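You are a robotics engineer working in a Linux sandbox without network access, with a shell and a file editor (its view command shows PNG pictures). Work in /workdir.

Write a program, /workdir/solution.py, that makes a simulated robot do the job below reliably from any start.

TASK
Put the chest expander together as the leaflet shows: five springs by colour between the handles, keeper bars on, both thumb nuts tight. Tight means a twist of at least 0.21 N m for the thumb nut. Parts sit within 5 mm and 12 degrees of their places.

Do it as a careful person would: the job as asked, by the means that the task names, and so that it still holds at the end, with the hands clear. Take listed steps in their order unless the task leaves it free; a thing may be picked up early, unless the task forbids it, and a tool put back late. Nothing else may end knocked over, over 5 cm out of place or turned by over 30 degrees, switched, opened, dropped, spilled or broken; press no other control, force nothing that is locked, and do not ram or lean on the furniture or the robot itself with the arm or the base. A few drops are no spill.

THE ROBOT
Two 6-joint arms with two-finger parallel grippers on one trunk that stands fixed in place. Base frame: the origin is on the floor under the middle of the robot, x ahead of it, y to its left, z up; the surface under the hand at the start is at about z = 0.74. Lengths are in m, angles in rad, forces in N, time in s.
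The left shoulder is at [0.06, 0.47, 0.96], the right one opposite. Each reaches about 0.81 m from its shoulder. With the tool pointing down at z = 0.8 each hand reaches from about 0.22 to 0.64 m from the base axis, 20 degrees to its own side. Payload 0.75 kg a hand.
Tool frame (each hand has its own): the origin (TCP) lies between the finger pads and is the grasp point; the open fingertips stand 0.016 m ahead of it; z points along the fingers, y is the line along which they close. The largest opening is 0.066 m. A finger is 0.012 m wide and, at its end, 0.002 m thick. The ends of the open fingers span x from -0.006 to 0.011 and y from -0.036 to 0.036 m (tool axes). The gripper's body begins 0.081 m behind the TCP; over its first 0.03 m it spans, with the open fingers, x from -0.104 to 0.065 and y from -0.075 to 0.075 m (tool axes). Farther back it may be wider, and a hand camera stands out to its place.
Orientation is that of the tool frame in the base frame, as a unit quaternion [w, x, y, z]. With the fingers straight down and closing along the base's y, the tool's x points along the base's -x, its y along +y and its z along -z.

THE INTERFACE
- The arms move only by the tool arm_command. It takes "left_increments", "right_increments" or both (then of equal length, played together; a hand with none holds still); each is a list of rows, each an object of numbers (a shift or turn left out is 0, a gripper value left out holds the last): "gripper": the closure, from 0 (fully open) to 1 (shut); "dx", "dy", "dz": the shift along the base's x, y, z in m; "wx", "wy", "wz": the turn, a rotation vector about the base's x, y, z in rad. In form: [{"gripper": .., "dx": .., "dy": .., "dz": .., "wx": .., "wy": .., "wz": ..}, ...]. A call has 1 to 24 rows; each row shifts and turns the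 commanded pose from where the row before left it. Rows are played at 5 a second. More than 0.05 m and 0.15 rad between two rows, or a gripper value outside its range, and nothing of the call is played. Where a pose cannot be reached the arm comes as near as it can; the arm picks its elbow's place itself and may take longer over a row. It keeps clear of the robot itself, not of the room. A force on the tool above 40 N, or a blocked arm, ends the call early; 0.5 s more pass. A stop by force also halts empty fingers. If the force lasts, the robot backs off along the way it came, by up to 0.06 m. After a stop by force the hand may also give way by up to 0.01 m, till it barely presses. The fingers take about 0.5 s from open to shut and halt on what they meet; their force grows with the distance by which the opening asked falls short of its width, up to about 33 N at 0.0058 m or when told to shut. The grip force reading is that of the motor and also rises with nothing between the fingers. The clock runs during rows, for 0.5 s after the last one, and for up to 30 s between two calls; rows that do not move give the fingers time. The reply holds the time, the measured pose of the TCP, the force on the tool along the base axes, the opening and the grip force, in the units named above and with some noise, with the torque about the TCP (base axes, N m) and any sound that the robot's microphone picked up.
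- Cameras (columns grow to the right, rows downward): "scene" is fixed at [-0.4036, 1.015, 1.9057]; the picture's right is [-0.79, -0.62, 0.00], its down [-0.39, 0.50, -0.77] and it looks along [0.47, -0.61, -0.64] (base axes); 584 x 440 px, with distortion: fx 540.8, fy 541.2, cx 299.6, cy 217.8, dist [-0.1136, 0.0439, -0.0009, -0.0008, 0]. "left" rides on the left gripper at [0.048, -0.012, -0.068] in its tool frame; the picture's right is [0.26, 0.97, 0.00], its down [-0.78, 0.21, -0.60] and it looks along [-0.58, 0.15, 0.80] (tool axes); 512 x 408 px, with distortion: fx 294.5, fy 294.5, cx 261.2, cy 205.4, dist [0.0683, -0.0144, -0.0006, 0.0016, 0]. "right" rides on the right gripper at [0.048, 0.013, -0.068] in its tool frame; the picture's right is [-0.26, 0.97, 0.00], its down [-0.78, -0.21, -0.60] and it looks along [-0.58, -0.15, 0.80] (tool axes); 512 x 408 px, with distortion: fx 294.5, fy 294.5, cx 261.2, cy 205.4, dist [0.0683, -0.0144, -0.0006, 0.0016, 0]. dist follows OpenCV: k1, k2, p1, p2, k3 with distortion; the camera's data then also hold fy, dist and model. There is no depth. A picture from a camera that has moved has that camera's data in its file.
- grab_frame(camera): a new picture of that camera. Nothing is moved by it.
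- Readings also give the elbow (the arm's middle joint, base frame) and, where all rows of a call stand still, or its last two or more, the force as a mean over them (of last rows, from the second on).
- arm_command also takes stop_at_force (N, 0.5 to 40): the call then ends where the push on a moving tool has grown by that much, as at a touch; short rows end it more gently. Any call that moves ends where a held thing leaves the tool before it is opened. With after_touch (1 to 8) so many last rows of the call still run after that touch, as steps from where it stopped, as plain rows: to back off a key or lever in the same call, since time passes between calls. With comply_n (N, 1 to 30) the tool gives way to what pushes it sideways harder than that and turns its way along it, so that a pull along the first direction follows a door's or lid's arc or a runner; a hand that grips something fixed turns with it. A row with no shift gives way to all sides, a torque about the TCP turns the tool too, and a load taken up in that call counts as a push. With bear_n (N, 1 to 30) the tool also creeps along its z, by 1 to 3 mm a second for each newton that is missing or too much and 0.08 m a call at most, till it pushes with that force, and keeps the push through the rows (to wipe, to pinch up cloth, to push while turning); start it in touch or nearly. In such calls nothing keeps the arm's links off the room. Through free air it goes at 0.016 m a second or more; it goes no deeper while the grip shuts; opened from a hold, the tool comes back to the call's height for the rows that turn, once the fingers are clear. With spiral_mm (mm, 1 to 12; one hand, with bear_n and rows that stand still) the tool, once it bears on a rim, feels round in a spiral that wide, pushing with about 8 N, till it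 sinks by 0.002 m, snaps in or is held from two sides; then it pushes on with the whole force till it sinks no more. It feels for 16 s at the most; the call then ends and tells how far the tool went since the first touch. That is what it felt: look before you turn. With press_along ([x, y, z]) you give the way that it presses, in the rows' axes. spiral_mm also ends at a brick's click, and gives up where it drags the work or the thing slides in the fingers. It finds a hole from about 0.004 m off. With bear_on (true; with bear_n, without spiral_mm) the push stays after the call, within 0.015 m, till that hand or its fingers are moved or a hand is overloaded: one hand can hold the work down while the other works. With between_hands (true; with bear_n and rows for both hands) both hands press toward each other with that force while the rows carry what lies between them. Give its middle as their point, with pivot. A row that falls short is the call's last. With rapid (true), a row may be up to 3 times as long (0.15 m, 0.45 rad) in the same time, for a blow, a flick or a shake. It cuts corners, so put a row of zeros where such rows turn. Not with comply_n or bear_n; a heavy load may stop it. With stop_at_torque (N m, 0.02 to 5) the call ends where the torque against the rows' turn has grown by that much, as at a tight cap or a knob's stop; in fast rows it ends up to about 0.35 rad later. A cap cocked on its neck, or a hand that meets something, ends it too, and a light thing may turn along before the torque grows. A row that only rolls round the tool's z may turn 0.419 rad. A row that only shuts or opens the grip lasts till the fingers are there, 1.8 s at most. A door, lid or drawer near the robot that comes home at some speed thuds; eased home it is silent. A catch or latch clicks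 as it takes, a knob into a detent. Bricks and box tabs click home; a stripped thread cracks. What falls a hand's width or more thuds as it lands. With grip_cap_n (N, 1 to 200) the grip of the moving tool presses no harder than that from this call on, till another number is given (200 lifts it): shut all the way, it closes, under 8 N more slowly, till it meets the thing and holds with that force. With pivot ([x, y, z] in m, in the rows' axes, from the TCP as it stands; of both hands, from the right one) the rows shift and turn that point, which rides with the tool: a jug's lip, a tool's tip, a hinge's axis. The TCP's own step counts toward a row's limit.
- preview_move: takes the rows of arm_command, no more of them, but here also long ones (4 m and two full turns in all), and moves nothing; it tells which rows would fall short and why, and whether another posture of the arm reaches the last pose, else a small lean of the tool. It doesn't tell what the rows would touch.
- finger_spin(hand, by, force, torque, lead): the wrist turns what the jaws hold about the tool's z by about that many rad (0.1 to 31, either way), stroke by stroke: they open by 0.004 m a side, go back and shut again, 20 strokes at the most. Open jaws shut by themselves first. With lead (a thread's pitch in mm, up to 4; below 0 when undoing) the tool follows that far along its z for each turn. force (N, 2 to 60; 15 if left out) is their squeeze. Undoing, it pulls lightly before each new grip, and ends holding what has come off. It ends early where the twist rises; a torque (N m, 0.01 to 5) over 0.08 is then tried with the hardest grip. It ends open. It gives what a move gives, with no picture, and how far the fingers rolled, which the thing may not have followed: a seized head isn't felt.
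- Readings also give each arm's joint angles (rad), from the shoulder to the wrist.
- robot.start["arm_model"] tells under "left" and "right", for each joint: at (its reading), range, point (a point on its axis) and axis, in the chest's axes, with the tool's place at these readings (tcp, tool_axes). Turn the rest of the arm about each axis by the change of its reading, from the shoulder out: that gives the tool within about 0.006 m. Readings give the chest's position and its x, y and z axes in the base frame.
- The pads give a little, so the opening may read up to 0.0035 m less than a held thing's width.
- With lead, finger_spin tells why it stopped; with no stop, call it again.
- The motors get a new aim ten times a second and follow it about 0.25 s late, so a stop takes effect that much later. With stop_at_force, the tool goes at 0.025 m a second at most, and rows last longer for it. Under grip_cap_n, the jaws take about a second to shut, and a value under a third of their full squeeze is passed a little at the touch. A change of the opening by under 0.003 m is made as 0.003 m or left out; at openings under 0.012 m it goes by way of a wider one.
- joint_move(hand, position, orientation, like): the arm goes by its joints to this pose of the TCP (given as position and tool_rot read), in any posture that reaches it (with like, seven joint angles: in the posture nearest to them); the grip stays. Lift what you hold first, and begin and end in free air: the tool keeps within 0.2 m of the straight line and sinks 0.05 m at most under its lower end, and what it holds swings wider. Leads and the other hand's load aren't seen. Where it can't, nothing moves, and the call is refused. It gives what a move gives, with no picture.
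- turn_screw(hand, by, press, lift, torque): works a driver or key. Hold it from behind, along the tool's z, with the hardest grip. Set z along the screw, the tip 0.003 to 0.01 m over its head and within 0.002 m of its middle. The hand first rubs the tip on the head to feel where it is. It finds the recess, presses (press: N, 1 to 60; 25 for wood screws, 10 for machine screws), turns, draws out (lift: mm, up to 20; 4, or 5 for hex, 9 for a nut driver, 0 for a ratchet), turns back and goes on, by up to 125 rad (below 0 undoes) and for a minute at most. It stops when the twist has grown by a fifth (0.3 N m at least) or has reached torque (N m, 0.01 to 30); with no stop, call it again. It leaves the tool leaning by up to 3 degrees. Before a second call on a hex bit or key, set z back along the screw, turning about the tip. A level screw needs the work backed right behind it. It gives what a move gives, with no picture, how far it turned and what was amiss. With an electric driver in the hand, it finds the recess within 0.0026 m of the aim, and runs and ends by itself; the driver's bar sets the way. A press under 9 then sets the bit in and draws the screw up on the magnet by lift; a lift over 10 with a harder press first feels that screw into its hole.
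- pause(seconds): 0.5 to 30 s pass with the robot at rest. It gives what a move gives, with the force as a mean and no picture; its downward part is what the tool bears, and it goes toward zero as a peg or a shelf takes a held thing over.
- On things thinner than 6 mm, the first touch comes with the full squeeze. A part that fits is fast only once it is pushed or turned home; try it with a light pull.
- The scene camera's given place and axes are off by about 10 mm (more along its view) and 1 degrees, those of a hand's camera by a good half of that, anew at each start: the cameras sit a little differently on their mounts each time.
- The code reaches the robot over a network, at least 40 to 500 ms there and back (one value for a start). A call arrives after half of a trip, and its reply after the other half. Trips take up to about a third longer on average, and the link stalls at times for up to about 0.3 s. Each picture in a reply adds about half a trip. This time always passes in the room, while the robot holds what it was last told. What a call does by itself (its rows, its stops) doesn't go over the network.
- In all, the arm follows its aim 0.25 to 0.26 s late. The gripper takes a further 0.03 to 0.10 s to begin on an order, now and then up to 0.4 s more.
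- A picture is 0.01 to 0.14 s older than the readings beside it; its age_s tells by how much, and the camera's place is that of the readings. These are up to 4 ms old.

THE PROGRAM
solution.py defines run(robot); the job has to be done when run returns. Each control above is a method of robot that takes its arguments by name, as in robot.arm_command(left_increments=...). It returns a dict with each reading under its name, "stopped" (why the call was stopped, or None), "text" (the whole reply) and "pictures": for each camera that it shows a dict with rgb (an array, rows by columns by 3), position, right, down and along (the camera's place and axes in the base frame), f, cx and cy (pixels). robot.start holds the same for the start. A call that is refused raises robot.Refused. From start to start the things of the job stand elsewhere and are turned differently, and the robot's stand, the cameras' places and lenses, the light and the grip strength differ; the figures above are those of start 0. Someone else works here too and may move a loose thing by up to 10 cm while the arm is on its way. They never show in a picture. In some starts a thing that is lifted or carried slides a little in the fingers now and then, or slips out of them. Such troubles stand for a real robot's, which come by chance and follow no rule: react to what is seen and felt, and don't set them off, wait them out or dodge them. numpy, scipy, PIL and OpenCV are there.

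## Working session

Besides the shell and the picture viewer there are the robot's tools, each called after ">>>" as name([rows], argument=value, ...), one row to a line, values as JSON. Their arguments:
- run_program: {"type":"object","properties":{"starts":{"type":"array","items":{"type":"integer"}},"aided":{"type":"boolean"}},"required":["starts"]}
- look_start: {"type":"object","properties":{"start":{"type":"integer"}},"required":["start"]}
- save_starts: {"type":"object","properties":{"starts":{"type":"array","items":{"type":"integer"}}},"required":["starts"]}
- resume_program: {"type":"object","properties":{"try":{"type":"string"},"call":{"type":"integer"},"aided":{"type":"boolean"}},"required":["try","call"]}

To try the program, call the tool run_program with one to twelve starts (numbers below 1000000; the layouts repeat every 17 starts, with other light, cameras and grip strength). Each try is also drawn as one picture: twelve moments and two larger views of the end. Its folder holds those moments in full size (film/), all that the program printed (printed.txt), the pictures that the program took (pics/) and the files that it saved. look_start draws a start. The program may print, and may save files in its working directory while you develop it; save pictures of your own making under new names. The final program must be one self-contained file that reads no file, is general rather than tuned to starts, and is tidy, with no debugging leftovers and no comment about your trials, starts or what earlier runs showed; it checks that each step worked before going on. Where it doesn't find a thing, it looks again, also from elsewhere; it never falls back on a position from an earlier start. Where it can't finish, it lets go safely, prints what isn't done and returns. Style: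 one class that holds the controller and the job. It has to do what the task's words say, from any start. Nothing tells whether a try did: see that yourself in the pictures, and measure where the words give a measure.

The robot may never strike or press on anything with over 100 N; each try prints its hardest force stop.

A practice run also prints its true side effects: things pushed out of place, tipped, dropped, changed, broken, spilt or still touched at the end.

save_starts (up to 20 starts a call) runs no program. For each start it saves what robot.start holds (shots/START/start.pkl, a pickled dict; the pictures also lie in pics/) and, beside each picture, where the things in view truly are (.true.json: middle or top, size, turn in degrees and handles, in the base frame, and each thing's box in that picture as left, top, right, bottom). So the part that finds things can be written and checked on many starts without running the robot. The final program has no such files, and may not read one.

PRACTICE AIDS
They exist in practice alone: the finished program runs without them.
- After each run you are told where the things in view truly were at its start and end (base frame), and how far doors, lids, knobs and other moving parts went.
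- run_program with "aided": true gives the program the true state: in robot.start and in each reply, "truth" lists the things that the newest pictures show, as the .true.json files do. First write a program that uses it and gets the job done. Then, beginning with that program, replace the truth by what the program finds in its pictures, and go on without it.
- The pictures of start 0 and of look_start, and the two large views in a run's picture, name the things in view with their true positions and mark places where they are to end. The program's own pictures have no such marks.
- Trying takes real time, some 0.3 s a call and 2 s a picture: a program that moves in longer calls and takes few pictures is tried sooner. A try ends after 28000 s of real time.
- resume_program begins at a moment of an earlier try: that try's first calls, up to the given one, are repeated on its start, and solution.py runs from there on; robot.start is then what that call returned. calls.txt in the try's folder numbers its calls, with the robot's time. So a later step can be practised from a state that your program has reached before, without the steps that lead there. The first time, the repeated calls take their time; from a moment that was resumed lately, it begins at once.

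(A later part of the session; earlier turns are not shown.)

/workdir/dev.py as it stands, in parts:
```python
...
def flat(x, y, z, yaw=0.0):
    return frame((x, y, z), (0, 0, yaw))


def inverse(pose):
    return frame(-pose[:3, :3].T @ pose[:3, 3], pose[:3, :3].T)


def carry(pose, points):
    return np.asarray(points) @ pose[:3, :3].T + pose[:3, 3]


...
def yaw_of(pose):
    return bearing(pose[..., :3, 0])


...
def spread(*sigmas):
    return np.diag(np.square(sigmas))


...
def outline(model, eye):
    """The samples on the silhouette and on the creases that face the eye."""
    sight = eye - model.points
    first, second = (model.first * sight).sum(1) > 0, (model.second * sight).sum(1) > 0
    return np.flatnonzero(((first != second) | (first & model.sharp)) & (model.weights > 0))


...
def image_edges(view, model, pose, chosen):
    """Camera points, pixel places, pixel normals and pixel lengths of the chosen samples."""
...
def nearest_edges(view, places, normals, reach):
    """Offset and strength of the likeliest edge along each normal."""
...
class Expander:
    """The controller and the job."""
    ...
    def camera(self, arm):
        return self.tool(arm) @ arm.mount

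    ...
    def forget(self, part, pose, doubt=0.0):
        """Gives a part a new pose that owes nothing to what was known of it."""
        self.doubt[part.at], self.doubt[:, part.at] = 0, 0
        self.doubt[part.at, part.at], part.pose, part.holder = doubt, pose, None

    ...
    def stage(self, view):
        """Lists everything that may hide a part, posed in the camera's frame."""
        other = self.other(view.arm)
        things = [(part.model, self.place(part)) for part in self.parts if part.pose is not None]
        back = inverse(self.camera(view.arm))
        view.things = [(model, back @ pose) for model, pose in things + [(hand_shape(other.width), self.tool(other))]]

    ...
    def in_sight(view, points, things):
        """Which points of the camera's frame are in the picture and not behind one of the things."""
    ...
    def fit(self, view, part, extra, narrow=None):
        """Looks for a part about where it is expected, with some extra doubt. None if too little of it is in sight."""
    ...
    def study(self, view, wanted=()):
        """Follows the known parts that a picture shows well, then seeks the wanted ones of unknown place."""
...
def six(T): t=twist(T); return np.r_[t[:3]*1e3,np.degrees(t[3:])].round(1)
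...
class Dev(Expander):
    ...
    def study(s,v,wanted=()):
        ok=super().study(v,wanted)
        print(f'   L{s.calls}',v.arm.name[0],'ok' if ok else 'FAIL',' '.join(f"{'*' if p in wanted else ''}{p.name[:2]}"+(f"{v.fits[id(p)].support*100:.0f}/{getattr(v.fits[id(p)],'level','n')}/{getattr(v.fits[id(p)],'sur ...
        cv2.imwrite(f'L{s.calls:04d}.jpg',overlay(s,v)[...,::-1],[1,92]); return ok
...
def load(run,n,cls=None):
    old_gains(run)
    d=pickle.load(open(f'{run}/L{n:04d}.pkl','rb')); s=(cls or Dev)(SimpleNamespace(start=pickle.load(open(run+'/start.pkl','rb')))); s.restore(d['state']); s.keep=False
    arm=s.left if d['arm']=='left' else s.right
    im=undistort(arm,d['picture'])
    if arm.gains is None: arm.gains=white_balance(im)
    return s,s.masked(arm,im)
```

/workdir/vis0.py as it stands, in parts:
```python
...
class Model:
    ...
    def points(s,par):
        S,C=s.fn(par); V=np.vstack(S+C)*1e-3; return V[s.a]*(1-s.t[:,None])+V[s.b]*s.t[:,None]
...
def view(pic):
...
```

View /workdir/tmp/m1.png

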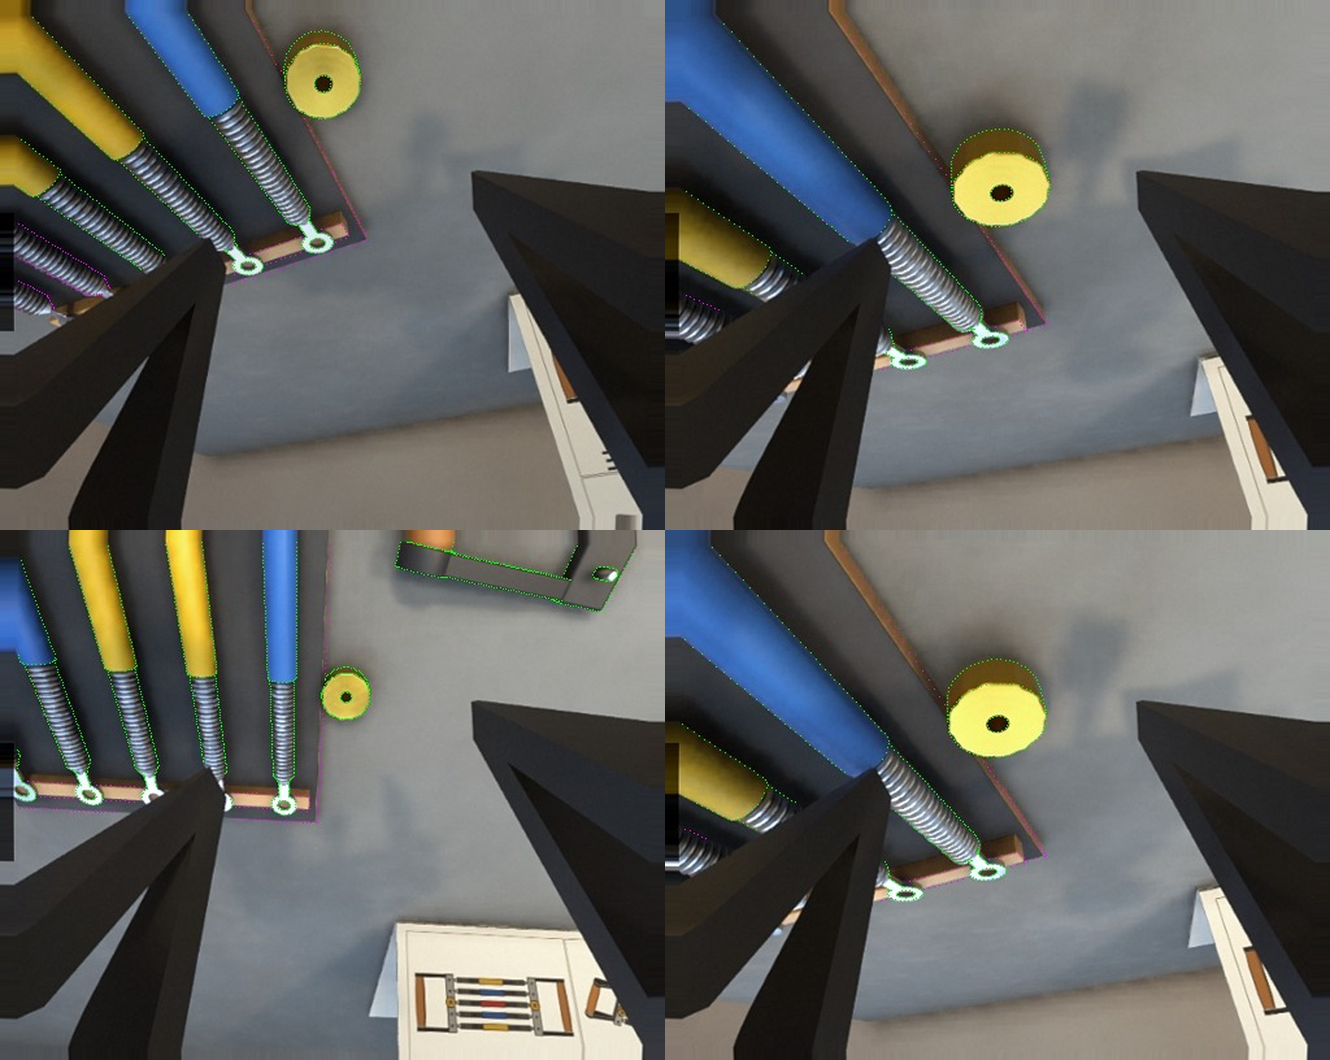

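View /workdir/tmp/m.png

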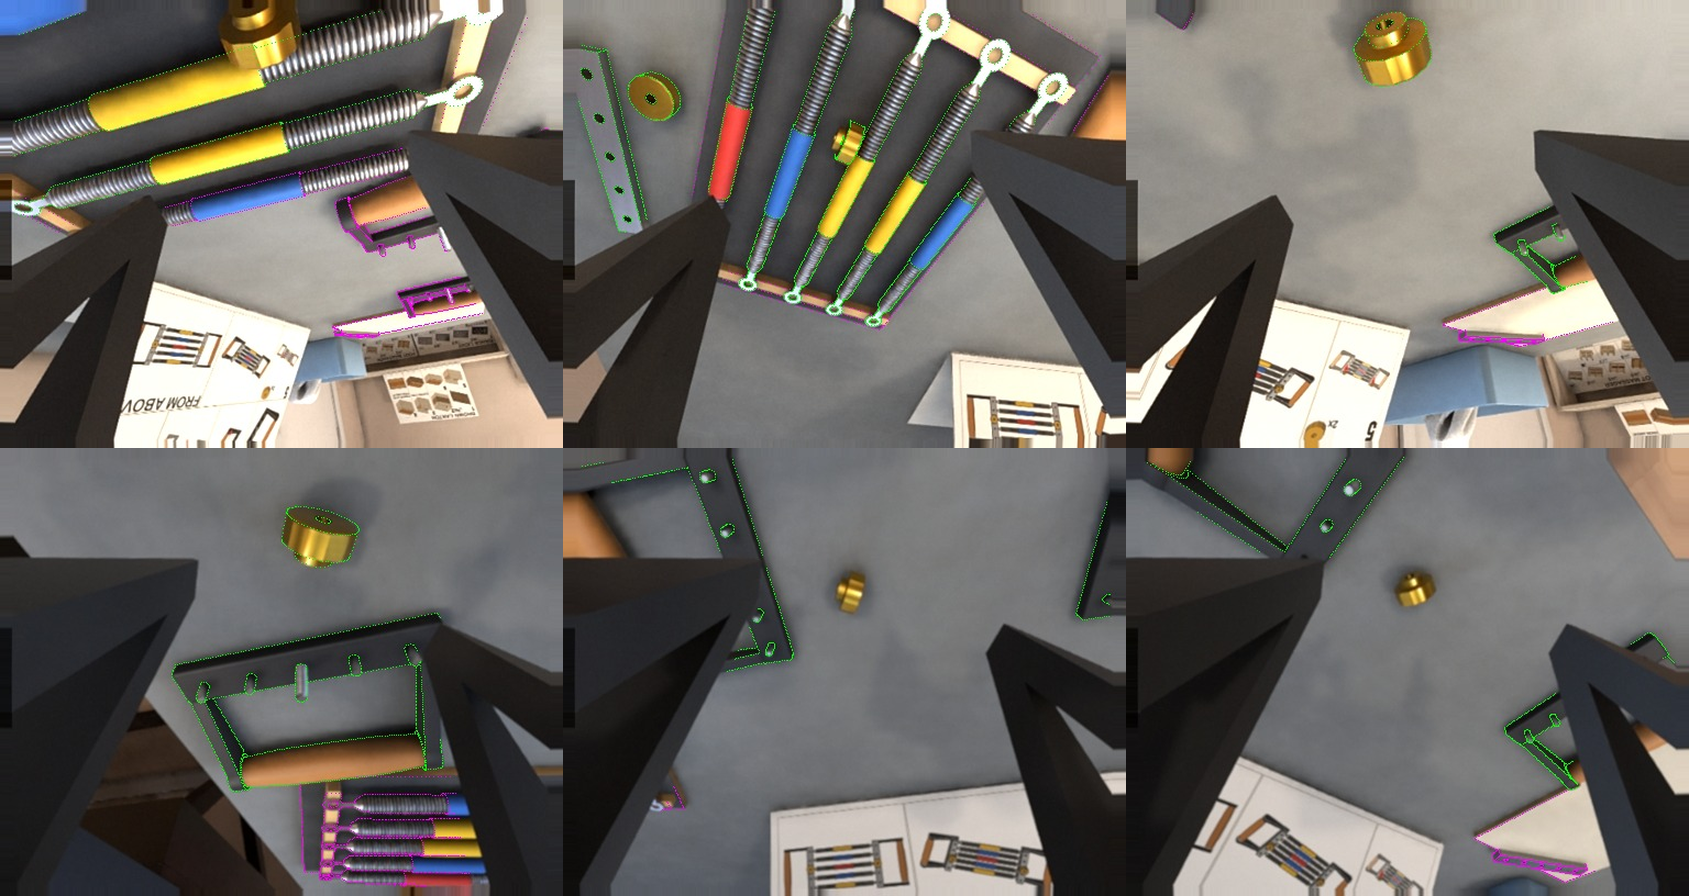

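```bash
cd /workdir; cat t71.py; cat src/d_survey.py; grep -n "def nut_shape" -A48 src/a_geom.py
```

```text
import sys,builtins,dev
from dev import *
dev.print=lambda *a: None
for n in map(int,sys.argv[2:]):
    s,v=load(sys.argv[1],n); nut=s.nuts[1]; s.forget(nut,None); nut.model=s.attitudes[0]; Expander.study(s,v,[nut])
    builtins.print(n,nut.pose is not None and (six(nut.pose),nut.model.angle,round(v.fits[id(nut)].likeness,2)))
    # ---------------------------------------------------------------------------- the overview

    def calibrate(self, arm):
        """Shows a camera its own fingers before several backgrounds."""
        images = []
        for swing, y in ((0, 0.35), (0.8, 0.35), (-0.8, 0.3), (0, 0.15), (0.8, 0.45), (-0.4, 0.5), (1.4, 0.25)):
            if not arm.calibrated:
                self.travel(arm, downward((0.36, arm.side * y, 1.05), np.pi + arm.side * swing))
                images.append(self.picture(arm))
                if len(images) > 2:
                    self.find_fingers(arm, images)
        if not arm.calibrated:
            raise RuntimeError(f"the {arm.name} camera does not show its fingers")

    def survey(self):
        """Finds all parts, calibrates both arms on them and maps the bare table."""
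        views = []

        def look_from(arm, pose, parts):
            if pose is not None:
                self.travel(arm, pose)
                self.look(arm, *parts)
                views.append(SimpleNamespace(arm=arm, joints=arm.joints, lens=arm.lens,
                                             image=self.view.image, valid=self.view.valid))

        lots = self.handles + self.keepers + self.nuts, self.springs
        for arm, board, parts in zip(self.arms, self.boards, lots):
            self.calibrate(arm)
            for x, y, z in itertools.product((0.33, 0.42, 0.25), (0.35, 0.25, 0.45), (1.08, 1.0)):
                if board.pose is None:
                    look_from(arm, downward((x, arm.side * y, z), np.pi), [board])
            if board.pose is None:
                raise RuntimeError(f"the {board.name} is not to be seen")
            for x, y, distance, swing in ((0, 0, 0.38, 0), (-0.04, 0.05, 0.3, 0.5), (0.02, 0, 0.3, -0.5),
                                          (-0.05, -0.17, 0.36, 0), (-0.1, -0.3, 0.42, -0.2)):
                spot = board.pose[:3, 3] + (x, arm.side * y, 0)
                shared = self.handles if arm is self.right and y < -0.1 else []
                look_from(arm, self.viewpoint(arm, spot, distance, np.pi + arm.side * swing), [board] + parts + shared)
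        for part in self.parts:
            if part.pose is None:
                self.find(part)
        self.map_table(views)

    def relate(self, handle):
        """Takes one picture of a handle together with the spring board, which ties the two arms' views together."""
        pose = self.viewpoint(self.right, 0.55 * handle.pose[:3, 3] + 0.45 * self.boards[1].pose[:3, 3], 0.42)
        if pose is not None:
            self.travel(self.right, pose)
            self.look(self.right, handle, self.boards[1])

    def find(self, part, afresh=False):
        """Seeks a part, first about where it was last seen, then over both halves of the table.
        A new place counts once two pictures agree on it."""
        spots = [] if part.pose is None else [np.r_[part.pose[:2, 3], TABLE]] * 2
        if afresh:
            self.forget(part, None)
        middle = (self.boards[0].pose[:3, 3] + self.boards[1].pose[:3, 3]) / 2
        side = -1 if part in self.springs else 1
        spots += [middle + (x, half * y, 0)
                  for half in (side, -side) for y in (0.33, 0.13, 0.48) for x in (-0.07, 0.08)]
        sightings = []
        for k, spot in enumerate(spots):
            for distance, swing in ((0.3, 0.35), (0.24, -0.45)):
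                arm = min(self.arms, key=lambda arm: self.distance(arm, spot[:2]))
                pose = self.viewpoint(arm, spot, distance, np.pi - swing * (-1) ** k)
                if pose is None:
                    break
                self.travel(arm, pose)
                if part.pose is not None and self.look(arm, part):
                    return
                self.forget(part, None)
                if not self.look(arm, part):
                    break
                spot = part.pose[:3, 3]
                if any(np.linalg.norm(spot - seen) < 0.012 for seen in sightings):
                    return
                sightings.append(spot)
                self.forget(part, None)
        raise RuntimeError(f"a {part.name} is not to be seen")

    @staticmethod
    def footprint(parts, poses=None, margin=0.0):
        """The cells of the map that these parts cover."""
        cells = np.zeros(MAP_SIZE[::-1], np.uint8)
        for part, pose in zip(parts, poses or [part.pose for part in parts]):
            corners = ground_plan(grown(part.model, margin), pose)
            cv2.fillConvexPoly(cells, np.rint((corners - MAP_CORNER) / MAP_PITCH).astype(np.int32), 1)
        return cells > 0

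    def map_table(self, views):
        """Marks the cells that have the table's own colour, or that only a part or a board covers."""
        covered = self.footprint(self.parts, margin=0.012)
        around = self.footprint(self.boards, margin=0.05) & ~covered
        votes = np.zeros(covered.shape)
        for view in views:
            camera = frame(view.arm.shift) @ chain(view.arm, view.joints + view.arm.offsets)[0] @ view.arm.mount
            view.image = cv2.GaussianBlur(view.image, (0, 0), 1.2)
            image, valid = from_above(view, camera, TABLE, MAP_CORNER, MAP_SIZE, MAP_PITCH)
            if (valid & around).sum() > 200:
                ratio = np.log(image.clip(5) / np.median(image[valid & around], axis=0))
                alike = (np.ptp(ratio, axis=2) < 0.17) & (np.abs(ratio.mean(2) + 0.05) < 0.45)
                votes += valid * np.where(alike, 1.5, -1)
        bare = cv2.morphologyEx((votes > 0).astype(np.uint8), cv2.MORPH_OPEN, np.ones((3, 3)))
        count, labels = cv2.connectedComponents(bare)
        bare = np.isin(labels, [k for k in range(1, count) if (labels[around] == k).sum() > 50])
        known = np.argwhere(bare | self.footprint(self.boards))[:, ::-1].astype(np.int32)
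        hull = cv2.fillConvexPoly(np.zeros(bare.shape, np.uint8), cv2.convexHull(known), 1)
        self.table = (cv2.morphologyEx((bare | covered).astype(np.uint8), cv2.MORPH_CLOSE, np.ones((5, 5))) & hull) > 0

190:def nut_shape(angle):
191-    """A nut that rests with its top tipped so far toward x. Origin on the ground under the middle of its disc."""
192-    def rings(profile, sides):
193-        return lathe(2, (0, 0, -10), profile, sides) @ turn((0, angle, 0)).T
194-
195-    solids = [rings([(3.5, 7.5), (5, 13.64), (14.8, 13.64)], 36), rings([(0, 7.5), (3.5, 7.5)], 24)]
196-    middle = np.array([0, 0, -np.vstack(solids)[:, 2].min()])
197-    holes = [rings([(14.8, 2.96)], 16) + middle, rings([(0, 2.96)], 16)[::-1] + middle]
198-    face = rings([(14.8, 9) if angle < 1 else (4.2, 10.6) if angle > 2 else (10, 13.64)], 8)
199-    model = shape([solid + middle for solid in solids], holes, [("yellow", face[face[:, 2] > 0.1] + middle)],
200-                  period=2 * np.pi * (np.sin(angle) > 0.1))
201-    model.angle, model.middle = angle, middle[2]
202-    radius = np.linalg.norm(np.cross(model.points * 1e3 - middle, (np.sin(angle), 0, np.cos(angle))), axis=1)
203-    model.weights = np.select([radius < 4, radius < 13], [5, 0.3], 1)       # its hole tells which way up it is
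204-    return model
205-
206-
207-def board_shape(tint, rails):
208-    """Origin under the middle, x along the long side."""
209-    bare = [(x, y, 8) for x in (-80, -40, 0, 40, 80) for y in (-63, -21, 21, 63)]
210-    if not rails:
211-        bare = [(x, y, 8) for x in (-138, -70, 0, 70, 138) for y in (-98, 0, 98) if abs(x) > 100 or y]
212-    solids = [box((-145, 145), (-105, 105), (0, 8))] + [box((x - 6, x + 6), (-99, 99), (7, 18)) for x in rails]
213-    model = shape(solids, tints=[(tint, bare)], spacing=3)
214-    model.weights *= np.isin(np.round(model.points[:, 2] * 1e3, 2), (8, 18))        # only the upper edges stand out
215-    return model
216-
217-
218-def finger_solids(width):
219-    """The tapering ends of both fingers in the tool frame."""
220-    section = [(8.87, 0, 1.7, 16), (-1.12, 0, 1.7, 16), (16.3, 3.83, 18.7, -22), (-28.7, 7.66, 35.7, -60)]
221-    return [np.array([(x, side * (width * 500 + y), z) for x, *ys, z in section for y in ys]) for side in (1, -1)]
222-
223-
224-def finger_shape(width):
225-    """Only the outline that stands out against the background, and the hollow in each finger's inner face."""
226-    def mirrored(points):
227-        return [np.array([(x, side * (width * 500 + y), z) for x, y, z in points[::side]]) for side in (1, -1)]
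228-
229-    dark = np.vstack(mirrored([(4, 0, 12), (12, 4, 0), (-4, 1, 4)]))
230-    hollows = mirrored([(2.7, 1.8, -2.1), (-12.9, 6.1, -45), (11.2, 6.1, -45)])
231-    model = shape(finger_solids(width), hollows, [("dark", dark)], crease=179)
232-    x, y, z = model.points.T
233-    inner = (x < -0.002) & (np.abs(y) < width / 2 + 0.006)
234-    model.weights *= (z > -0.016) | (inner | model.sharp) & (z > -0.04)
235-    model.trust = model.weights * np.where(model.sharp, 0.2, 1)             # in dim light the hollows hardly show
236-    return model
237-
238-
```

```bash
cd /workdir; python3 build.py; cat > t73.py <<'E'
import sys,builtins,dev
from dev import *
dev.print=lambda *a: None
P=builtins.print
class N(Dev):
    def note(s,view,part,fit,lead):
        if fit and fit.support>0.55: P('    ',part.model.angle,round(yaw_of(part.pose),2),six(s.camera(view.arm)@fit.pose),'sup %.2f lik %.2f tint %.2f share %.2f lead %.2f'%(fit.support,fit.likeness,fit.tint,fit.share,lead))
for n in map(int,sys.argv[3:]):
    s,v=load(sys.argv[1],n,N); nut=s.nuts[int(sys.argv[2])]; s.forget(nut,None); Expander.study(s,v,[nut])
    P(n,nut.pose is not None and (six(nut.pose),nut.model.angle,round(v.fits[id(nut)].likeness,2)))
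E
OMP_NUM_THREADS=1 python3 t73.py runs/041_start286 0 1254 1321 1251 1317; grep -n "attitudes" src/b_filter.py | head -5; sed -n 1,60p src/b_filter.py
```

```text
1254 False
     0.7 3.14 [ 405.3   33.4  743.5   -0.9    0.5 -179. ] sup 0.60 lik 0.60 tint 0.74 share 0.77 lead 0.87
1321 False
     0.7 3.14 [ 406.8   34.7  738.5   -0.6    0.2 -179.7] sup 0.67 lik 0.67 tint 0.73 share 0.77 lead 0.88
     1.5707963267948966 0.79 [406.8  38.6 741.9   0.3  -0.6  59.1] sup 0.73 lik 0.73 tint 0.87 share 0.92 lead 0.88
1251 (array([406.8,  38.6, 741.9,   0.3,  -0.7,  60.7]), 1.5707963267948966, np.float64(0.73))
     0 0.0 [411.   40.8 729.7  -0.8  -0.7   0.2] sup 0.55 lik 0.55 tint 0.63 share 0.77 lead 0.83
     0.7 2.36 [406.9  37.4 742.5   0.7   0.3 133.3] sup 0.56 lik 0.54 tint 0.75 share 0.77 lead 0.83
     0.7 -0.79 [417.2  41.7 717.6  -0.1   0.3 -44.5] sup 0.63 lik 0.59 tint 0.63 share 0.79 lead 0.83
     1.5707963267948966 0.79 [406.9  38.6 742.3   0.3  -0.6  59.7] sup 0.78 lik 0.78 tint 0.82 share 0.91 lead 0.83
     1.5707963267948966 -2.36 [ 406.6   38.   742.3   -0.5   -0.2 -121.7] sup 0.63 lik 0.61 tint 0.83 share 0.85 lead 0.83
     1.5707963267948966 0.0 [ 341.  -307.9  747.1    0.    -0.7    0.1] sup 0.61 lik 0.61 tint 0.44 share 0.64 lead 0.55
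1317 (array([406.7,  38.7, 742.9,   0.4,  -0.7,  60.5]), 1.5707963267948966, np.float64(0.78))
15:        self.attitudes = [nut_shape(angle) for angle in (0, 0.7, quarter, np.pi)]
16:        for nut in self.attitudes:
33:        self.nuts = [self.new_part("thumb nut", self.attitudes[0], 0.007, 0.013) for _ in range(2)]
316:        patterns = {"nut": self.attitudes[:1], "bar": self.bars[:1 if self.site is None else 2]}
329:            guesses.append((self.attitudes[0], raised(self.seat(part), 0.003), 3))
    def __init__(self, robot):
        self.robot, self.reply = robot, robot.start
        self.random = np.random.default_rng(0)
        self.doubt, self.site, self.undone = np.zeros((0, 0)), None, [("the whole expander", None, None)]
        self.tries = Counter()
        self.leeway, self.bent = 0.003, -0.002      # the skew that passes, and the one to hold while tightening
        self.arms = self.left, self.right = self.new_arm("left", 1), self.new_arm("right", -1)
        handle, quarter = handle_shape(), np.pi / 2
        self.bars = keeper, on_side = keeper_shape(False), keeper_shape(True)
        handle.holds = holds([((0, y, 3), yaw, 23.2, 0, False) for y in (14, -14) for yaw in (quarter, -quarter)]
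                             + [((-85, 0, 9), yaw, 25.6, 0.15, True) for yaw in (quarter, -quarter)], (0, 0.15, -0.15))
        keeper.holds = holds([((0, 0, 3), yaw, 20, 0, False) for yaw in (quarter, -quarter)],
                             (0, 0.15, -0.15, 0.28, -0.28, 0.36, -0.36))
        on_side.holds = holds([((0, 0, 10), yaw, 9, 0, False) for yaw in (quarter, -quarter)], (0, 0.15, -0.15))
        self.attitudes = [nut_shape(angle) for angle in (0, 0.7, quarter, np.pi)]
        for nut in self.attitudes:
            height = max(nut.middle - 6.5, 2.5)
            nut.holds = holds([((1.5 * np.cos(yaw), 1.5 * np.sin(yaw), height), yaw, 27.2, 0, False)
                               for yaw in np.arange(0, 6, np.pi if nut.period else np.pi / 6)])
            nut.slanted, = holds([((-2, 0, max(nut.middle - 6, 1.8)), np.pi, 27.2, 0, False)], tilts=[-0.6])
        self.barred = handle_shape(barred=True)
        self.barred.holds = [hold for hold in handle.holds if hold.round]
        self.handles = [self.new_part("handle", handle, 0.004, 0.012) for _ in range(2)]
        self.springs = [self.new_part(colour + " spring", spring_shape(colour), 0.019, 0.0)
                        for colour in ("yellow", "blue", "red", "blue", "yellow")]
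        for spring in self.springs:
            spring.model.holds = holds([((end * x, 0, -3.5), (1 - end) * quarter, 12.9, cost, True)
                                        for x, cost in ((90, 0), (50, 0.4)) for end in (1, -1)],
                                       (0, 0.12, -0.12, 0.24, -0.24, 0.38, -0.38), (0, 0.17, 0.32, 0.45, -0.17))
        self.boards = [self.new_part(tint + " board", board_shape(tint, rails), 0.0, BOARD)
                       for tint, rails in (("pale", ()), ("dark", (-120, 120)))]
        self.keepers = [self.new_part("keeper bar", keeper, 0.007, 0.009) for _ in range(2)]
        self.nuts = [self.new_part("thumb nut", self.attitudes[0], 0.007, 0.013) for _ in range(2)]
        self.parts = self.boards + self.handles + [self.springs[k] for k in (2, 1, 3, 0, 4)] + self.keepers + self.nuts

    # ------------------------------------------------------------------------------ the filter

    def new_state(self, sigmas):
        first = len(self.doubt)
        self.doubt = np.pad(self.doubt, (0, len(sigmas)))
        self.doubt[first:, first:] = spread(*sigmas)
        return slice(first, first + len(sigmas))

    def new_arm(self, name, side):
        start = self.robot.start
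        model, picture = start["arm_model"][name], start["pictures"][name]
        chest = frame(start["chest position"], np.transpose(start["chest axes"]))
        axes = np.array(model["axis"])[JOINTS] @ chest[:3, :3].T
        arm = SimpleNamespace(
            name=name, side=side, zero=np.array(model["at"])[JOINTS], limits=np.array(model["range"])[JOINTS],
            points=carry(chest, np.array(model["point"])[JOINTS]), axes=axes / np.linalg.norm(axes, axis=1)[:, None],
            home=chest @ step(twist(frame(model["tcp"], np.transpose(model["tool_axes"])))),
            joints=np.array(start[name + "_joint angles"])[JOINTS], width=start[name + "_grip_width"],
            offsets=np.zeros(6), play=np.zeros(6), shift=np.zeros(3), band=self.BAND, bias=self.SAG,
            gains=None, calibrated=False, part=None, shut=False, adrift=True, down=False, tight=False, drag=None,
            at_offsets=self.new_state([0.04] * 6), at_play=self.new_state(self.PLAY),
            at_shift=self.new_state([0.004] * 3), at_mount=self.new_state([0.005] * 3 + [0.008] * 3))
        arm.aim = arm.joints + self.SAG
        camera = frame(picture["position"], np.transpose([picture[axis] for axis in ("right", "down", "along")]))
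        arm.mount = inverse(chain(arm, arm.joints)[0]) @ step(twist(camera))
```

```bash
cd /workdir; sed -n 238,440p src/a_geom.py
```

```text
def hand_shape(width):
    """All of a gripper that may hide something."""
    sections = ((-14, 16, 3.5, 19, -19), (-22, 29, 5, 27, -33), (-30, 34, 7, 34, -50), (-40, 34, 9, 42, -80))
    roots = [np.array([(x, side * (width * 500 + y), z) for *xy, z in sections for x in xy[:2] for y in xy[2:]])
             for side in (1, -1)]
    return shape(finger_solids(width) + roots + [box((-104, 65), (-75, 75), (-200, -81))], spacing=50)


def grown(model, margin):
    """The model's bounds with a margin."""
    return SimpleNamespace(low=model.low - margin, high=model.high + margin)


def ground_plan(model, pose):
    """The four corners of the model's bounds on the table."""
    (x0, y0, _), (x1, y1, _) = model.low, model.high
    return carry(pose, [(x0, y0, 0), (x1, y0, 0), (x1, y1, 0), (x0, y1, 0)])[:, :2]


def hidden(model, eye, points, grow=-1.5e-4):
    """Which points the model hides from the eye; all in the model's frame."""
    hit = np.zeros(len(points), bool)
    for planes in model.planes:
        room = grow - planes[:, :3] @ eye - planes[:, 3]
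        rate = (points - eye) @ planes[:, :3].T
        share = room / np.where(np.abs(rate) < 1e-12, 1e-12, rate)
        hit |= np.where(rate < 0, share, 0).max(1) < np.minimum(np.where(rate >= 0, share, 1).min(1), 1)
    return hit


def outline(model, eye):
    """The samples on the silhouette and on the creases that face the eye."""
    sight = eye - model.points
    first, second = (model.first * sight).sum(1) > 0, (model.second * sight).sum(1) > 0
    return np.flatnonzero(((first != second) | (first & model.sharp)) & (model.weights > 0))


# ---------------------------------------------------------------------------------- pictures

def white_balance(image):
    """The gain for each colour that makes the picture's greyish parts, mostly the table, a middle grey."""
    value = image.max(2)
    grey = (np.ptp(image, axis=2) < 0.3 * value) & (value > 0.45 * np.percentile(value, 70))
    return 125 / np.median(image[grey], axis=0)


def prepare(image, valid, gains):
    """The gradients of a balanced picture and its cues: one map for each edge direction and each tint."""
    smooth = cv2.GaussianBlur(image, (0, 0), 0.7)
    gx, gy = cv2.Scharr(smooth, -1, 1, 0) / 32, cv2.Scharr(smooth, -1, 0, 1) / 32
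    xx, xy, yy = (np.einsum("ijk,ijk->ij", a, b) for a, b in ((gx, gx), (gx, gy), (gy, gy)))
    energy = xx + yy + 1e-6
    grain = float(np.sqrt(np.median(energy[valid]))) if valid.any() else 1.0
    strength = energy / (energy + (5 + 2 * grain) ** 2)
    cos, sin = (xx - yy) / energy, 2 * xy / energy
    cues = [strength * np.maximum(cos * float(np.cos(a)) + sin * float(np.sin(a)), 0) ** 2
            for a in np.arange(SENSES) * 2 * np.pi / SENSES]
    hue, saturation, value = cv2.split(cv2.cvtColor(smooth.clip(0) / 255, cv2.COLOR_RGB2HSV))
    raw_hue, _, exposure = cv2.split(cv2.cvtColor(smooth.clip(0) / gains, cv2.COLOR_RGB2HSV))
    glare = np.clip((exposure - 220) / 18, 0, 1)            # an overexposed colour is paler and needs no balancing
    hue = hue + glare * wrap(raw_hue - hue, 360)
    vivid = np.clip((saturation - 0.38) / 0.1 + 2 * glare, 0, 1) * np.clip((value - 0.08) / 0.1, 0, 1)
    cues += [vivid * np.exp(-0.5 * (wrap(hue - middle, 360) / (width * (1 + glare))) ** 2)
             for middle, width in HUES.values()]
    cues += [np.clip(margin / 0.1, 0, 1) for margin in (
        0.47 - value, np.minimum(value - 0.25, 0.5 - saturation), np.minimum(value - 0.48, 0.45 - saturation))]
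    return SimpleNamespace(image=image, valid=valid, gx=gx, gy=gy, grain=grain, cues=np.array(cues), blurred={})


def blurred_cues(view, sigma):
    """The cues, widened so that a near miss still scores; what is out of sight counts little."""
    if sigma not in view.blurred:
        maps = np.array([cv2.GaussianBlur(cue, (0, 0), sigma) for cue in view.cues * view.valid])
        maps[:SENSES] = np.minimum(maps[:SENSES] * max(1.0, 0.7 * sigma), 1)
        maps[:, ~view.valid] = 0.25
        view.blurred[sigma] = maps
    return view.blurred[sigma]


def project(view, points):
    return points[..., :2] / np.maximum(points[..., 2:], 1e-3) * view.lens[0, 0] + view.lens[:2, 2]


def pixels(view, points):
    """Rows and columns of points in the camera's frame, kept within the picture."""
    places = np.rint(project(view, points)).astype(int).clip(0, np.array(view.valid.shape[::-1]) - 1)
    return places[..., 1], places[..., 0]


def image_edges(view, model, pose, chosen):
    """Camera points, pixel places, pixel normals and pixel lengths of the chosen samples."""
    points = carry(pose, model.points[chosen])
    places = project(view, points)
    runs = project(view, points + model.runs[chosen] @ pose[:3, :3].T) - places
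    lengths = np.linalg.norm(runs, axis=1) + 1e-9
    return points, places, np.c_[-runs[:, 1], runs[:, 0]] / lengths[:, None], lengths


def sense_of(normals):
    return np.rint(bearing(normals) / np.pi * SENSES).astype(int) % SENSES


def edge_rates(view, pose, points, normals):
    """Pixels that each edge moves along its normal for a small twist of the model."""
    depth = points[:, 2]
    rates = np.c_[normals, -(normals * points[:, :2]).sum(1) / depth] * (view.lens[0, 0] / depth)[:, None]
    rates = rates @ pose[:3, :3]
    return np.c_[rates, np.cross(carry(inverse(pose), points), rates)]


def nearest_edges(view, places, normals, reach):
    """Offset and strength of the likeliest edge along each normal."""
    along = np.arange(-reach - 1, reach + 1.01, 0.5)
    grid = (places[:, None] + along[None, :, None] * normals[:, None]).astype(np.float32)
    gx, gy = (cv2.remap(g, grid[..., 0], grid[..., 1], cv2.INTER_CUBIC) for g in (view.gx, view.gy))
    nx, ny = normals.T[:, :, None, None]
    across, aside = np.linalg.norm(gx * nx + gy * ny, axis=2), np.linalg.norm(gy * nx - gx * ny, axis=2)
    before, here, after = across[:, :-2], across[:, 1:-1], across[:, 2:]
    peak = (here >= before) & (here > after) & (here > 1.5 * aside[:, 1:-1]) & (here > 1 + 1.5 * view.grain)
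    offsets = along[1:-1] + 0.25 * (before - after) / np.minimum(before - 2 * here + after, -1e-6)
    strengths = peak * here / (here + 8)
    best = (strengths * np.exp(-0.5 * np.minimum(offsets / (0.6 * reach), 30) ** 2)).argmax(1)
    rows = np.arange(len(places))
    return np.where(peak[rows, best], offsets[rows, best], 0), strengths[rows, best]


def search(view, model, pose, doubt, chosen, spots, random):
    """The pose near the expected one that best matches the cues, by sampling ever more narrowly."""
    points, _, normals, lengths = image_edges(view, model, pose, chosen)
    rates = edge_rates(view, pose, points, normals)
    blur = np.sqrt(np.mean(((rates @ doubt) * rates).sum(1)))
    if blur < 0.8:
        return pose
    share = lengths * model.weights[chosen]
    picked = np.searchsorted(np.cumsum(share) / share.sum(), (np.arange(120) + 0.5) / 120)
    probes = np.vstack([model.points[chosen[picked]], model.spots[spots]]).astype(np.float32)
    layers = np.r_[sense_of(normals[picked]), SENSES + model.tints[spots]]
    weights = np.r_[np.full(120, 1 / 120), np.full(len(spots), 0.4 / max(len(model.spots), 1))]
    values, axes = np.linalg.eigh(doubt)
    root = axes * np.sqrt(values.clip(0))
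    count = int(np.clip(150 * blur, 300, 2500))
    best, scale = np.zeros((1, 6)), 1.2
    while blur * scale > 0.6:
        tries = np.vstack([best, best[random.integers(len(best), size=count)] + scale * random.normal(size=(count, 6))])
        moves = tries @ root.T
        rotations = (pose[:3, :3] @ turn(moves[:, 3:])).astype(np.float32)
        moved = probes @ rotations.transpose(0, 2, 1) + carry(pose, moves[:, :3]).astype(np.float32)[:, None]
        cues = blurred_cues(view, 1 if blur * scale < 4 else 2.5 if blur * scale < 12 else 5)
        scores = cues[(layers, *pixels(view, moved))] @ weights - 0.004 * np.square(tries).sum(1)
        best, scale = tries[np.argsort(-scores)[:max(6, count // 40)]], scale * 0.6
    return pose @ step(root @ best[0])


def refine(view, model, pose, expected, doubt, chosen):
    """Fits the samples to the nearest edges. Gives the pose, what the picture tells of it, and the support."""
    prior = np.zeros((7, 7))
    prior[:6, :6], prior[6, 6] = np.linalg.inv(doubt + 1e-12 * np.eye(6)), 1 / 0.3 ** 2
    swell = 0.0
    for reach in (4, 3, 3, 2, 2, 1.5, 1.5):
        points, places, normals, lengths = image_edges(view, model, pose, chosen)
        rates = edge_rates(view, pose, points, normals)
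        rates = np.c_[rates, np.sign((rates[:, :3] * model.outward[chosen]).sum(1))]
        offsets, strengths = nearest_edges(view, places + swell * rates[:, 6:] * normals, normals, reach)
        weights = strengths * np.minimum(lengths / 3, 1) * np.minimum(model.trust[chosen], 1)
        weights /= (1 + (offsets / (0.5 * reach)) ** 2) ** 2 * 0.5 ** 2
        info, pull = rates.T @ (rates * weights[:, None]), rates.T @ (weights * offsets)
        change = np.linalg.solve(info + prior, pull + prior @ np.r_[twist(inverse(pose) @ expected), -swell])
        pose, swell, pull = pose @ step(change[:6]), swell + change[6], pull - info @ change
    # All outlines may look a little too wide or too narrow; that freedom is taken out of the result.
    link = info[:6, 6] / (info[6, 6] + prior[6, 6])
    pull = pull[:6] - link * (pull[6] - prior[6, 6] * swell)
    info = info[:6, :6] - np.outer(link, info[6, :6])
    middle = np.average(points, axis=0, weights=lengths)
    lever = adjoint(frame(carry(inverse(pose), middle)))
    floor = lever @ spread(*[1e-4 + 5e-4 * middle[2]] * 3, *[0.002] * 3) @ lever.T
    soften = np.linalg.inv(np.eye(6) + info @ floor)
    near = np.maximum(1.0, 3.5e-4 * view.lens[0, 0] / points[:, 2])
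    matched = (strengths > 0) & (np.abs(offsets) < near)
    likeness, trusted = (np.average(matched, weights=lengths * w[chosen]) for w in (model.weights, model.trust))
    return SimpleNamespace(pose=pose, info=soften @ info, pull=soften @ pull,
                           likeness=likeness, support=max(likeness, trusted))


def from_above(view, camera, height, corner, size, pitch):
    """The picture as a map of a level plane: columns along x and rows along y from the corner."""
    plane = inverse(camera) @ np.array([[pitch, 0, corner[0]], [0, pitch, corner[1]], [0, 0, height], [0, 0, 1]])
    warp = dict(M=view.lens @ plane[:3], dsize=size, flags=cv2.INTER_LINEAR | cv2.WARP_INVERSE_MAP)
    ahead = np.add.outer(np.arange(size[1]) * plane[2, 1], np.arange(size[0]) * plane[2, 0]) + plane[2, 2] > 0.02
    return cv2.warpPerspective(view.image, borderMode=cv2.BORDER_REPLICATE, **warp), \
        (cv2.warpPerspective(view.valid.astype(np.float32), **warp) > 0.99) & ahead


def match(cues, model, pitch):
    """Best score and heading of the model's top view at every place of a map of cues."""
    chosen = outline(model, np.array([1e-3, 1e-3, 10.0]))
    chosen = chosen[~hidden(model, np.array([1e-3, 1e-3, 10.0]), model.points[chosen])]
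    share = np.linalg.norm(model.runs[chosen, :2], axis=1) * model.weights[chosen]
    chosen = chosen[np.searchsorted(np.cumsum(share) / share.sum(), (np.arange(60) + 0.5) / 60)]
    probes = np.vstack([model.points[chosen], model.spots])
    weights = np.r_[np.full(60, 1 / 60), np.full(len(model.spots), 0.6 / len(model.spots))].astype(np.float32)
    pad = int(np.linalg.norm(probes, axis=1).max() / pitch) + 2
    rows, columns = cues.shape[1:]
```

```bash
cd /workdir; cat src/c_motion.py
```

```text
    # ---------------------------------------------------------------------------------- moving

    def call(self, control, **arguments):
        reply = self.absorb(getattr(self.robot, control)(**arguments))
        for arm in self.arms if reply["stopped"] else ():
            arm.aim, arm.adrift = arm.joints + self.SAG, True
        return reply

    @staticmethod
    def reach(arm, goal, elbow=0.5):
        """The joint readings that put the tool truly at the goal, or None if the arm cannot take that pose well."""
        swing = -bearing(goal[:3, 3] - arm.points[1])
        seed = np.array([arm.side * swing, 0, 1.2, 0, 1.4, arm.side * (swing + yaw_of(goal) + np.pi)])
        joints = solve(arm, frame(-arm.shift) @ goal, seed + arm.offsets)
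        if joints is None:
            return None
        joints = joints - arm.offsets
        joints[5] = wrap(joints[5])
        in_range = (joints > arm.limits[:, 0] + 0.06).all() and (joints < arm.limits[:, 1] - 0.06).all()
        return joints if in_range and joints[2] > elbow and abs(joints[3]) < 1.5 and joints[4] > 0.25 else None

    def move(self, arm, goal, pace=1.0, touch=False):
        target = self.reach(arm, goal, elbow=0.3)
        if target is None:
            raise RuntimeError(f"the {arm.name} hand cannot reach {goal[:3, 3].round(2)}")
        self.drive(arm, target - arm.play * np.exp(-np.abs(target - arm.joints) / 0.03), pace, touch)

    def drive(self, arm, target, pace=1.0, touch=False):
        """Takes the tool along a straight line to these joint readings, aiming past each joint's friction."""
        start = arm.joints
        begin, end = chain(arm, start)[0], chain(arm, target)[0]
        span = max(np.linalg.norm(end[:3, 3] - begin[:3, 3]) / 0.04, np.abs(target - start).max() / 0.11)
        count = int(np.ceil(1.5 * span / pace + 1e-6))
        rows, before, aim = [], start, chain(arm, arm.aim)[0]
        for share in 0.5 - 0.5 * np.cos(np.pi * np.arange(1, count + 1) / count):
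            joints = start + share * (target - start)
            on_line = frame((begin + share * (end - begin))[:3, 3], chain(arm, joints)[0][:3, :3])
            straight = solve(arm, on_line, joints)
            joints = straight if straight is not None and straight[2] > 0.3 else joints
            sense = np.sign(joints - before) * (np.abs(joints - start) > 0.001)
            before, arm.aim = joints, joints + arm.bias + arm.band * sense
            rows += self.rows(aim, chain(arm, arm.aim)[0])
            aim = chain(arm, arm.aim)[0]
        for first in range(0, len(rows), 24):
            stopped = self.call("arm_command", **{arm.name + "_increments": rows[first:first + 24]})["stopped"]
            if stopped:
                raise RuntimeError(stopped)
        error, far = target - arm.joints, np.abs(target - start).max() > 0.1
        if np.abs(error).max() > 0.15:
            arm.aim, arm.adrift = arm.joints + self.SAG, True
            raise RuntimeError(f"the {arm.name} arm does not follow")
        if not touch:
            arm.bias = arm.bias + error * (0.9 if far else 0.3)
            arm.band = np.clip(arm.band + error * sense * (0.03 if far else 0.15), 0.5 * self.BAND, 1.6 * self.BAND)

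    @staticmethod
    def rows(begin, end):
        change = np.r_[end[:3, 3] - begin[:3, 3], twist(end @ inverse(begin))[3:]]
        count = int(max(np.linalg.norm(change[:3]) / 0.049, np.linalg.norm(change[3:]) / 0.148)) + 1
        return [dict(zip(("dx", "dy", "dz", "wx", "wy", "wz"), map(float, change / count))) for _ in range(count)]

    def miss(self, arm, goal, points=((0, 0, 0.012),)):
        """How far these points of the tool are from where the goal would put them."""
        return carry(self.tool(arm), points) - carry(goal, points)

    def nudge(self, arm, goal, points=((0, 0, 0.012),), touch=False, pace=1.0):
        """A small correction. A heavy joint takes part only if it gains more than its sticking costs."""
        tool, twists = self.tool(arm), self.tool_rates(arm)[:, arm.at_offsets]
        weights = np.array([1, 1, 0.5]) / np.sqrt(len(points))
        rates = np.vstack([(twists[:3] + np.cross(twists[3:].T, point).T) * weights[:, None]
                           for point in carry(tool, points)] + [0.04 * twists[3:]])
        gap = np.r_[(-self.miss(arm, goal, points) * weights).ravel(), 0.04 * twist(goal @ inverse(tool))[3:]]
        options = []
        for heavy in itertools.product((0, 1), repeat=3):
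            used = np.array(heavy + (1, 1, 1))
            change = np.linalg.lstsq(rates * used, gap, rcond=None)[0]
            cost = np.square(gap - rates @ change).sum() + np.square(rates * used * 0.0025).sum()
            options.append((cost, heavy, change))
        self.drive(arm, arm.joints + min(options)[2], pace, touch)

    def settle(self, arm, goal, within, points=((0, 0, 0.012),), height=0.0015, tries=10):
        """Corrects the pose until the points are close enough to their places, or the tool proves to be held up."""
        bias, held_up = arm.bias, 0
        for _ in range(tries):
            miss = self.miss(arm, goal, points)
            if np.linalg.norm(miss[:, :2], axis=1).max() < within and abs(miss[:, 2].mean()) < height:
                return True
            held_up = held_up + 1 if miss[:, 2].mean() > height else 0
            if held_up > 3:
                break
            self.nudge(arm, goal, points)
        arm.bias = bias
        return False

    def roll(self, arm, angle, rate=0.4, still=0, **options):
        """Turns the wrist alone, clockwise as seen from above. Tells why it was stopped, if it was."""
        count = min(int(abs(angle) / rate) + 1, 24)
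        row = dict(zip(("wx", "wy", "wz"), map(float, -arm.side * chain(arm, arm.aim)[1][3:, 5] * angle / count)))
        arm.aim = arm.aim - (0, 0, 0, 0, 0, arm.side * angle)
        rows = [row] * count + [{"dx": 0.0}] * still
        return self.call("arm_command", **{arm.name + "_increments": rows}, **options)["stopped"]

    @staticmethod
    def wound(arm):
        """How far the wrist stands anticlockwise of the middle of its range."""
        return arm.side * arm.joints[5]

    def relax(self, arm):
        """Takes back any push, so that the tool stays where it is when the fingers open."""
        self.drive(arm, arm.joints, touch=True)

    def grip(self, arm, width, **options):
        closure, arm.shut = float(np.clip(1 - width / self.OPEN, 0, 1)), width == 0
        self.call("arm_command", **{arm.name + "_increments": [{"gripper": closure}]}, **options)

    def look(self, arm, *wanted):
        """Takes a picture at rest and learns from it. Tells whether the first wanted part was made out."""
        self.view = self.masked(arm, self.picture(arm))
        return self.study(self.view, wanted)

    def viewpoint(self, arm, spot, distance, yaw=np.pi, tilts=(0, 0.25, 0.5)):
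        """A tool pose within reach from which the camera has the spot above the middle of its picture."""
        for tilt, swing in itertools.product(tilts, (0, 0.4, -0.4, 0.8, -0.8)):
            pose = downward((0, 0, 0), yaw + swing, tilt)
            pose = frame(spot - carry(pose @ arm.mount, distance * np.array([0, -0.28, 0.96]))) @ pose
            if self.reach(arm, pose) is not None:
                return pose
        return None

    def aloft(self, arm, pose):
        """The pose at a height that clears everything on the table, drawn in if the arm cannot reach so far.
        A spring goes higher, since it may swing down in the fingers."""
        pose = raised(pose, max(self.CLEAR + 0.05 * (arm.part in self.springs) - pose[2, 3], 0))
        inward = (arm.points[1] - pose[:3, 3]) * (1, 1, 0)
        options = (frame(share * inward) @ pose for share in (0, 0.02, 0.04, 0.08))
        return next((option for option in options if self.reach(arm, option, 0.35) is not None), pose)

    def travel(self, arm, goal, pace=1.0):
        """Goes to a pose, by way of a safe height unless it is near."""
        here = self.tool(arm)
        if np.linalg.norm((goal - here)[:2, 3]) > 0.03 or np.linalg.norm(twist(inverse(here) @ goal)[3:]) > 0.3:
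            self.make_room(arm, goal)
            self.rise(arm)
            above = self.aloft(arm, goal)
            if above[2, 3] > goal[2, 3] + 0.01:
                self.move(arm, above, pace)
        self.move(arm, goal, pace)

    def make_room(self, arm, goal):
        """Sends the other hand to its side if it is in the way."""
        other = self.other(arm)
        gaps = np.linspace(self.tool(arm)[:2, 3], goal[:2, 3], 9) - self.tool(other)[:2, 3]
        if np.linalg.norm(gaps, axis=1).min() < 0.235 or (arm.side * gaps[:, 1]).min() < 0.12:
            self.rest(other)

    def release(self, arm):
        """Opens the fingers round a nut on its stud or a handle on the table."""
        self.relax(arm)
        for handle in self.handles:
            if handle.holder is arm:
                self.hand_over(handle, None)
                self.shake([handle], 0.003)
                self.rests(handle, TABLE)
        self.grip(arm, 0.048, grip_cap_n=200)

    def rise(self, arm):
        if arm.shut and not arm.part:
            self.release(arm)
        above = self.aloft(arm, self.tool(arm))
        if above[2, 3] > self.tool(arm)[2, 3] + 0.01:
            self.move(arm, above, pace=0.5)

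    def rest(self, arm):
        """Takes a hand to its side. An arm whose aim is no longer well known is given a new one there."""
        self.rise(arm)
        self.move(arm, downward((0.36, arm.side * 0.45, 1.0), np.pi))
        if arm.adrift:
            pose = chain(arm, arm.joints + self.SAG)[0]
            arm.aim, arm.bias, arm.adrift = arm.joints + self.SAG, self.SAG, False
            self.call("joint_move", hand=arm.name, position=pose[:3, 3].tolist(),
                      orientation=np.roll(Rotation.from_matrix(pose[:3, :3]).as_quat(), 1).tolist(),
                      like=self.reply[arm.name + "_joint angles"])
```

```bash
cd /workdir; cat > t74.py <<'E'
import sys,builtins,dev
from dev import *
dev.print=lambda *a: None
P=builtins.print
run='runs/041_start286'
tiles=[]
for n in (1235,1243,1248,1251,1254,1317,1321):
    s,v=load(run,n); nut=s.nuts[0] if n>1236 else s.nuts[0]
    s.forget(nut,None); Expander.study(s,v,[])
    best=None
    nut.model=s.attitudes[2]
    for k in range(6):
        s.forget(nut,flat(0.4068,0.0386,0.741,np.radians(60)),spread(0.004,0.004,0.004,0.025,0.025,0.1)); s.stage(v)
        f=s.fit(v,nut,0.0)
        if f and (not best or f.support>best.support): best=f
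    P(n,six(s.camera(v.arm)@best.pose),round(best.support,2),round(best.share,2),round(best.tint,2))
    ch=outline(nut.model,inverse(best.pose)[:3,3]); pts=carry(best.pose,nut.model.points[ch]); ok=s.in_sight(v,pts,[(nut.model,best.pose)]); ch=ch[ok]
    _,pl,no,le=image_edges(v,nut.model,best.pose,ch); off,st=nearest_edges(v,pl,no,1.5)
    c=pl.mean(0); r=int(np.ptp(pl,axis=0).max()*0.7); z=400/(2*r)
    M=np.array([[z,0,-(c[0]-r)*z],[0,z,-(c[1]-r)*z]]); im=cv2.warpAffine(v.image.clip(0,255).astype(np.uint8),M,(400,400),flags=cv2.INTER_CUBIC)
    raw=im.copy()
    for p,o,t,w in zip(pl,off,st,nut.model.weights[ch]):
        cv2.circle(im,tuple(np.rint(M@np.r_[p,1]).astype(int)),1 if w<1 else 2,(0,255,0) if t>0 and abs(o)<1 else (255,0,0),-1)
    tiles.append(np.vstack([raw,im]))
cv2.imwrite('tmp/m.png',cv2.resize(np.hstack(tiles)[...,::-1],None,fx=0.68,fy=0.68,interpolation=cv2.INTER_AREA))
E
OMP_NUM_THREADS=1 python3 t74.py
```

```text
1235 [407.3  39.3 739.5  -0.4   0.4  60.6] 0.76 0.92 0.82
1243 [407.7  40.2 741.4  -0.1   0.1  62.2] 0.8 0.85 0.91
1248 [408.3  39.9 740.1   0.9  -1.4  62.1] 0.78 0.92 0.86
1251 [407.2  38.9 740.7   0.4  -0.7  61.4] 0.71 0.92 0.87
1254 [408.8  40.3 739.1   1.4  -2.3  62.8] 0.8 0.91 0.67
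1317 [407.2  38.9 741.2   0.4  -0.6  60.8] 0.78 0.92 0.82
1321 [407.4  39.  739.9   0.1  -0.3  60.9] 0.68 0.93 0.87
```

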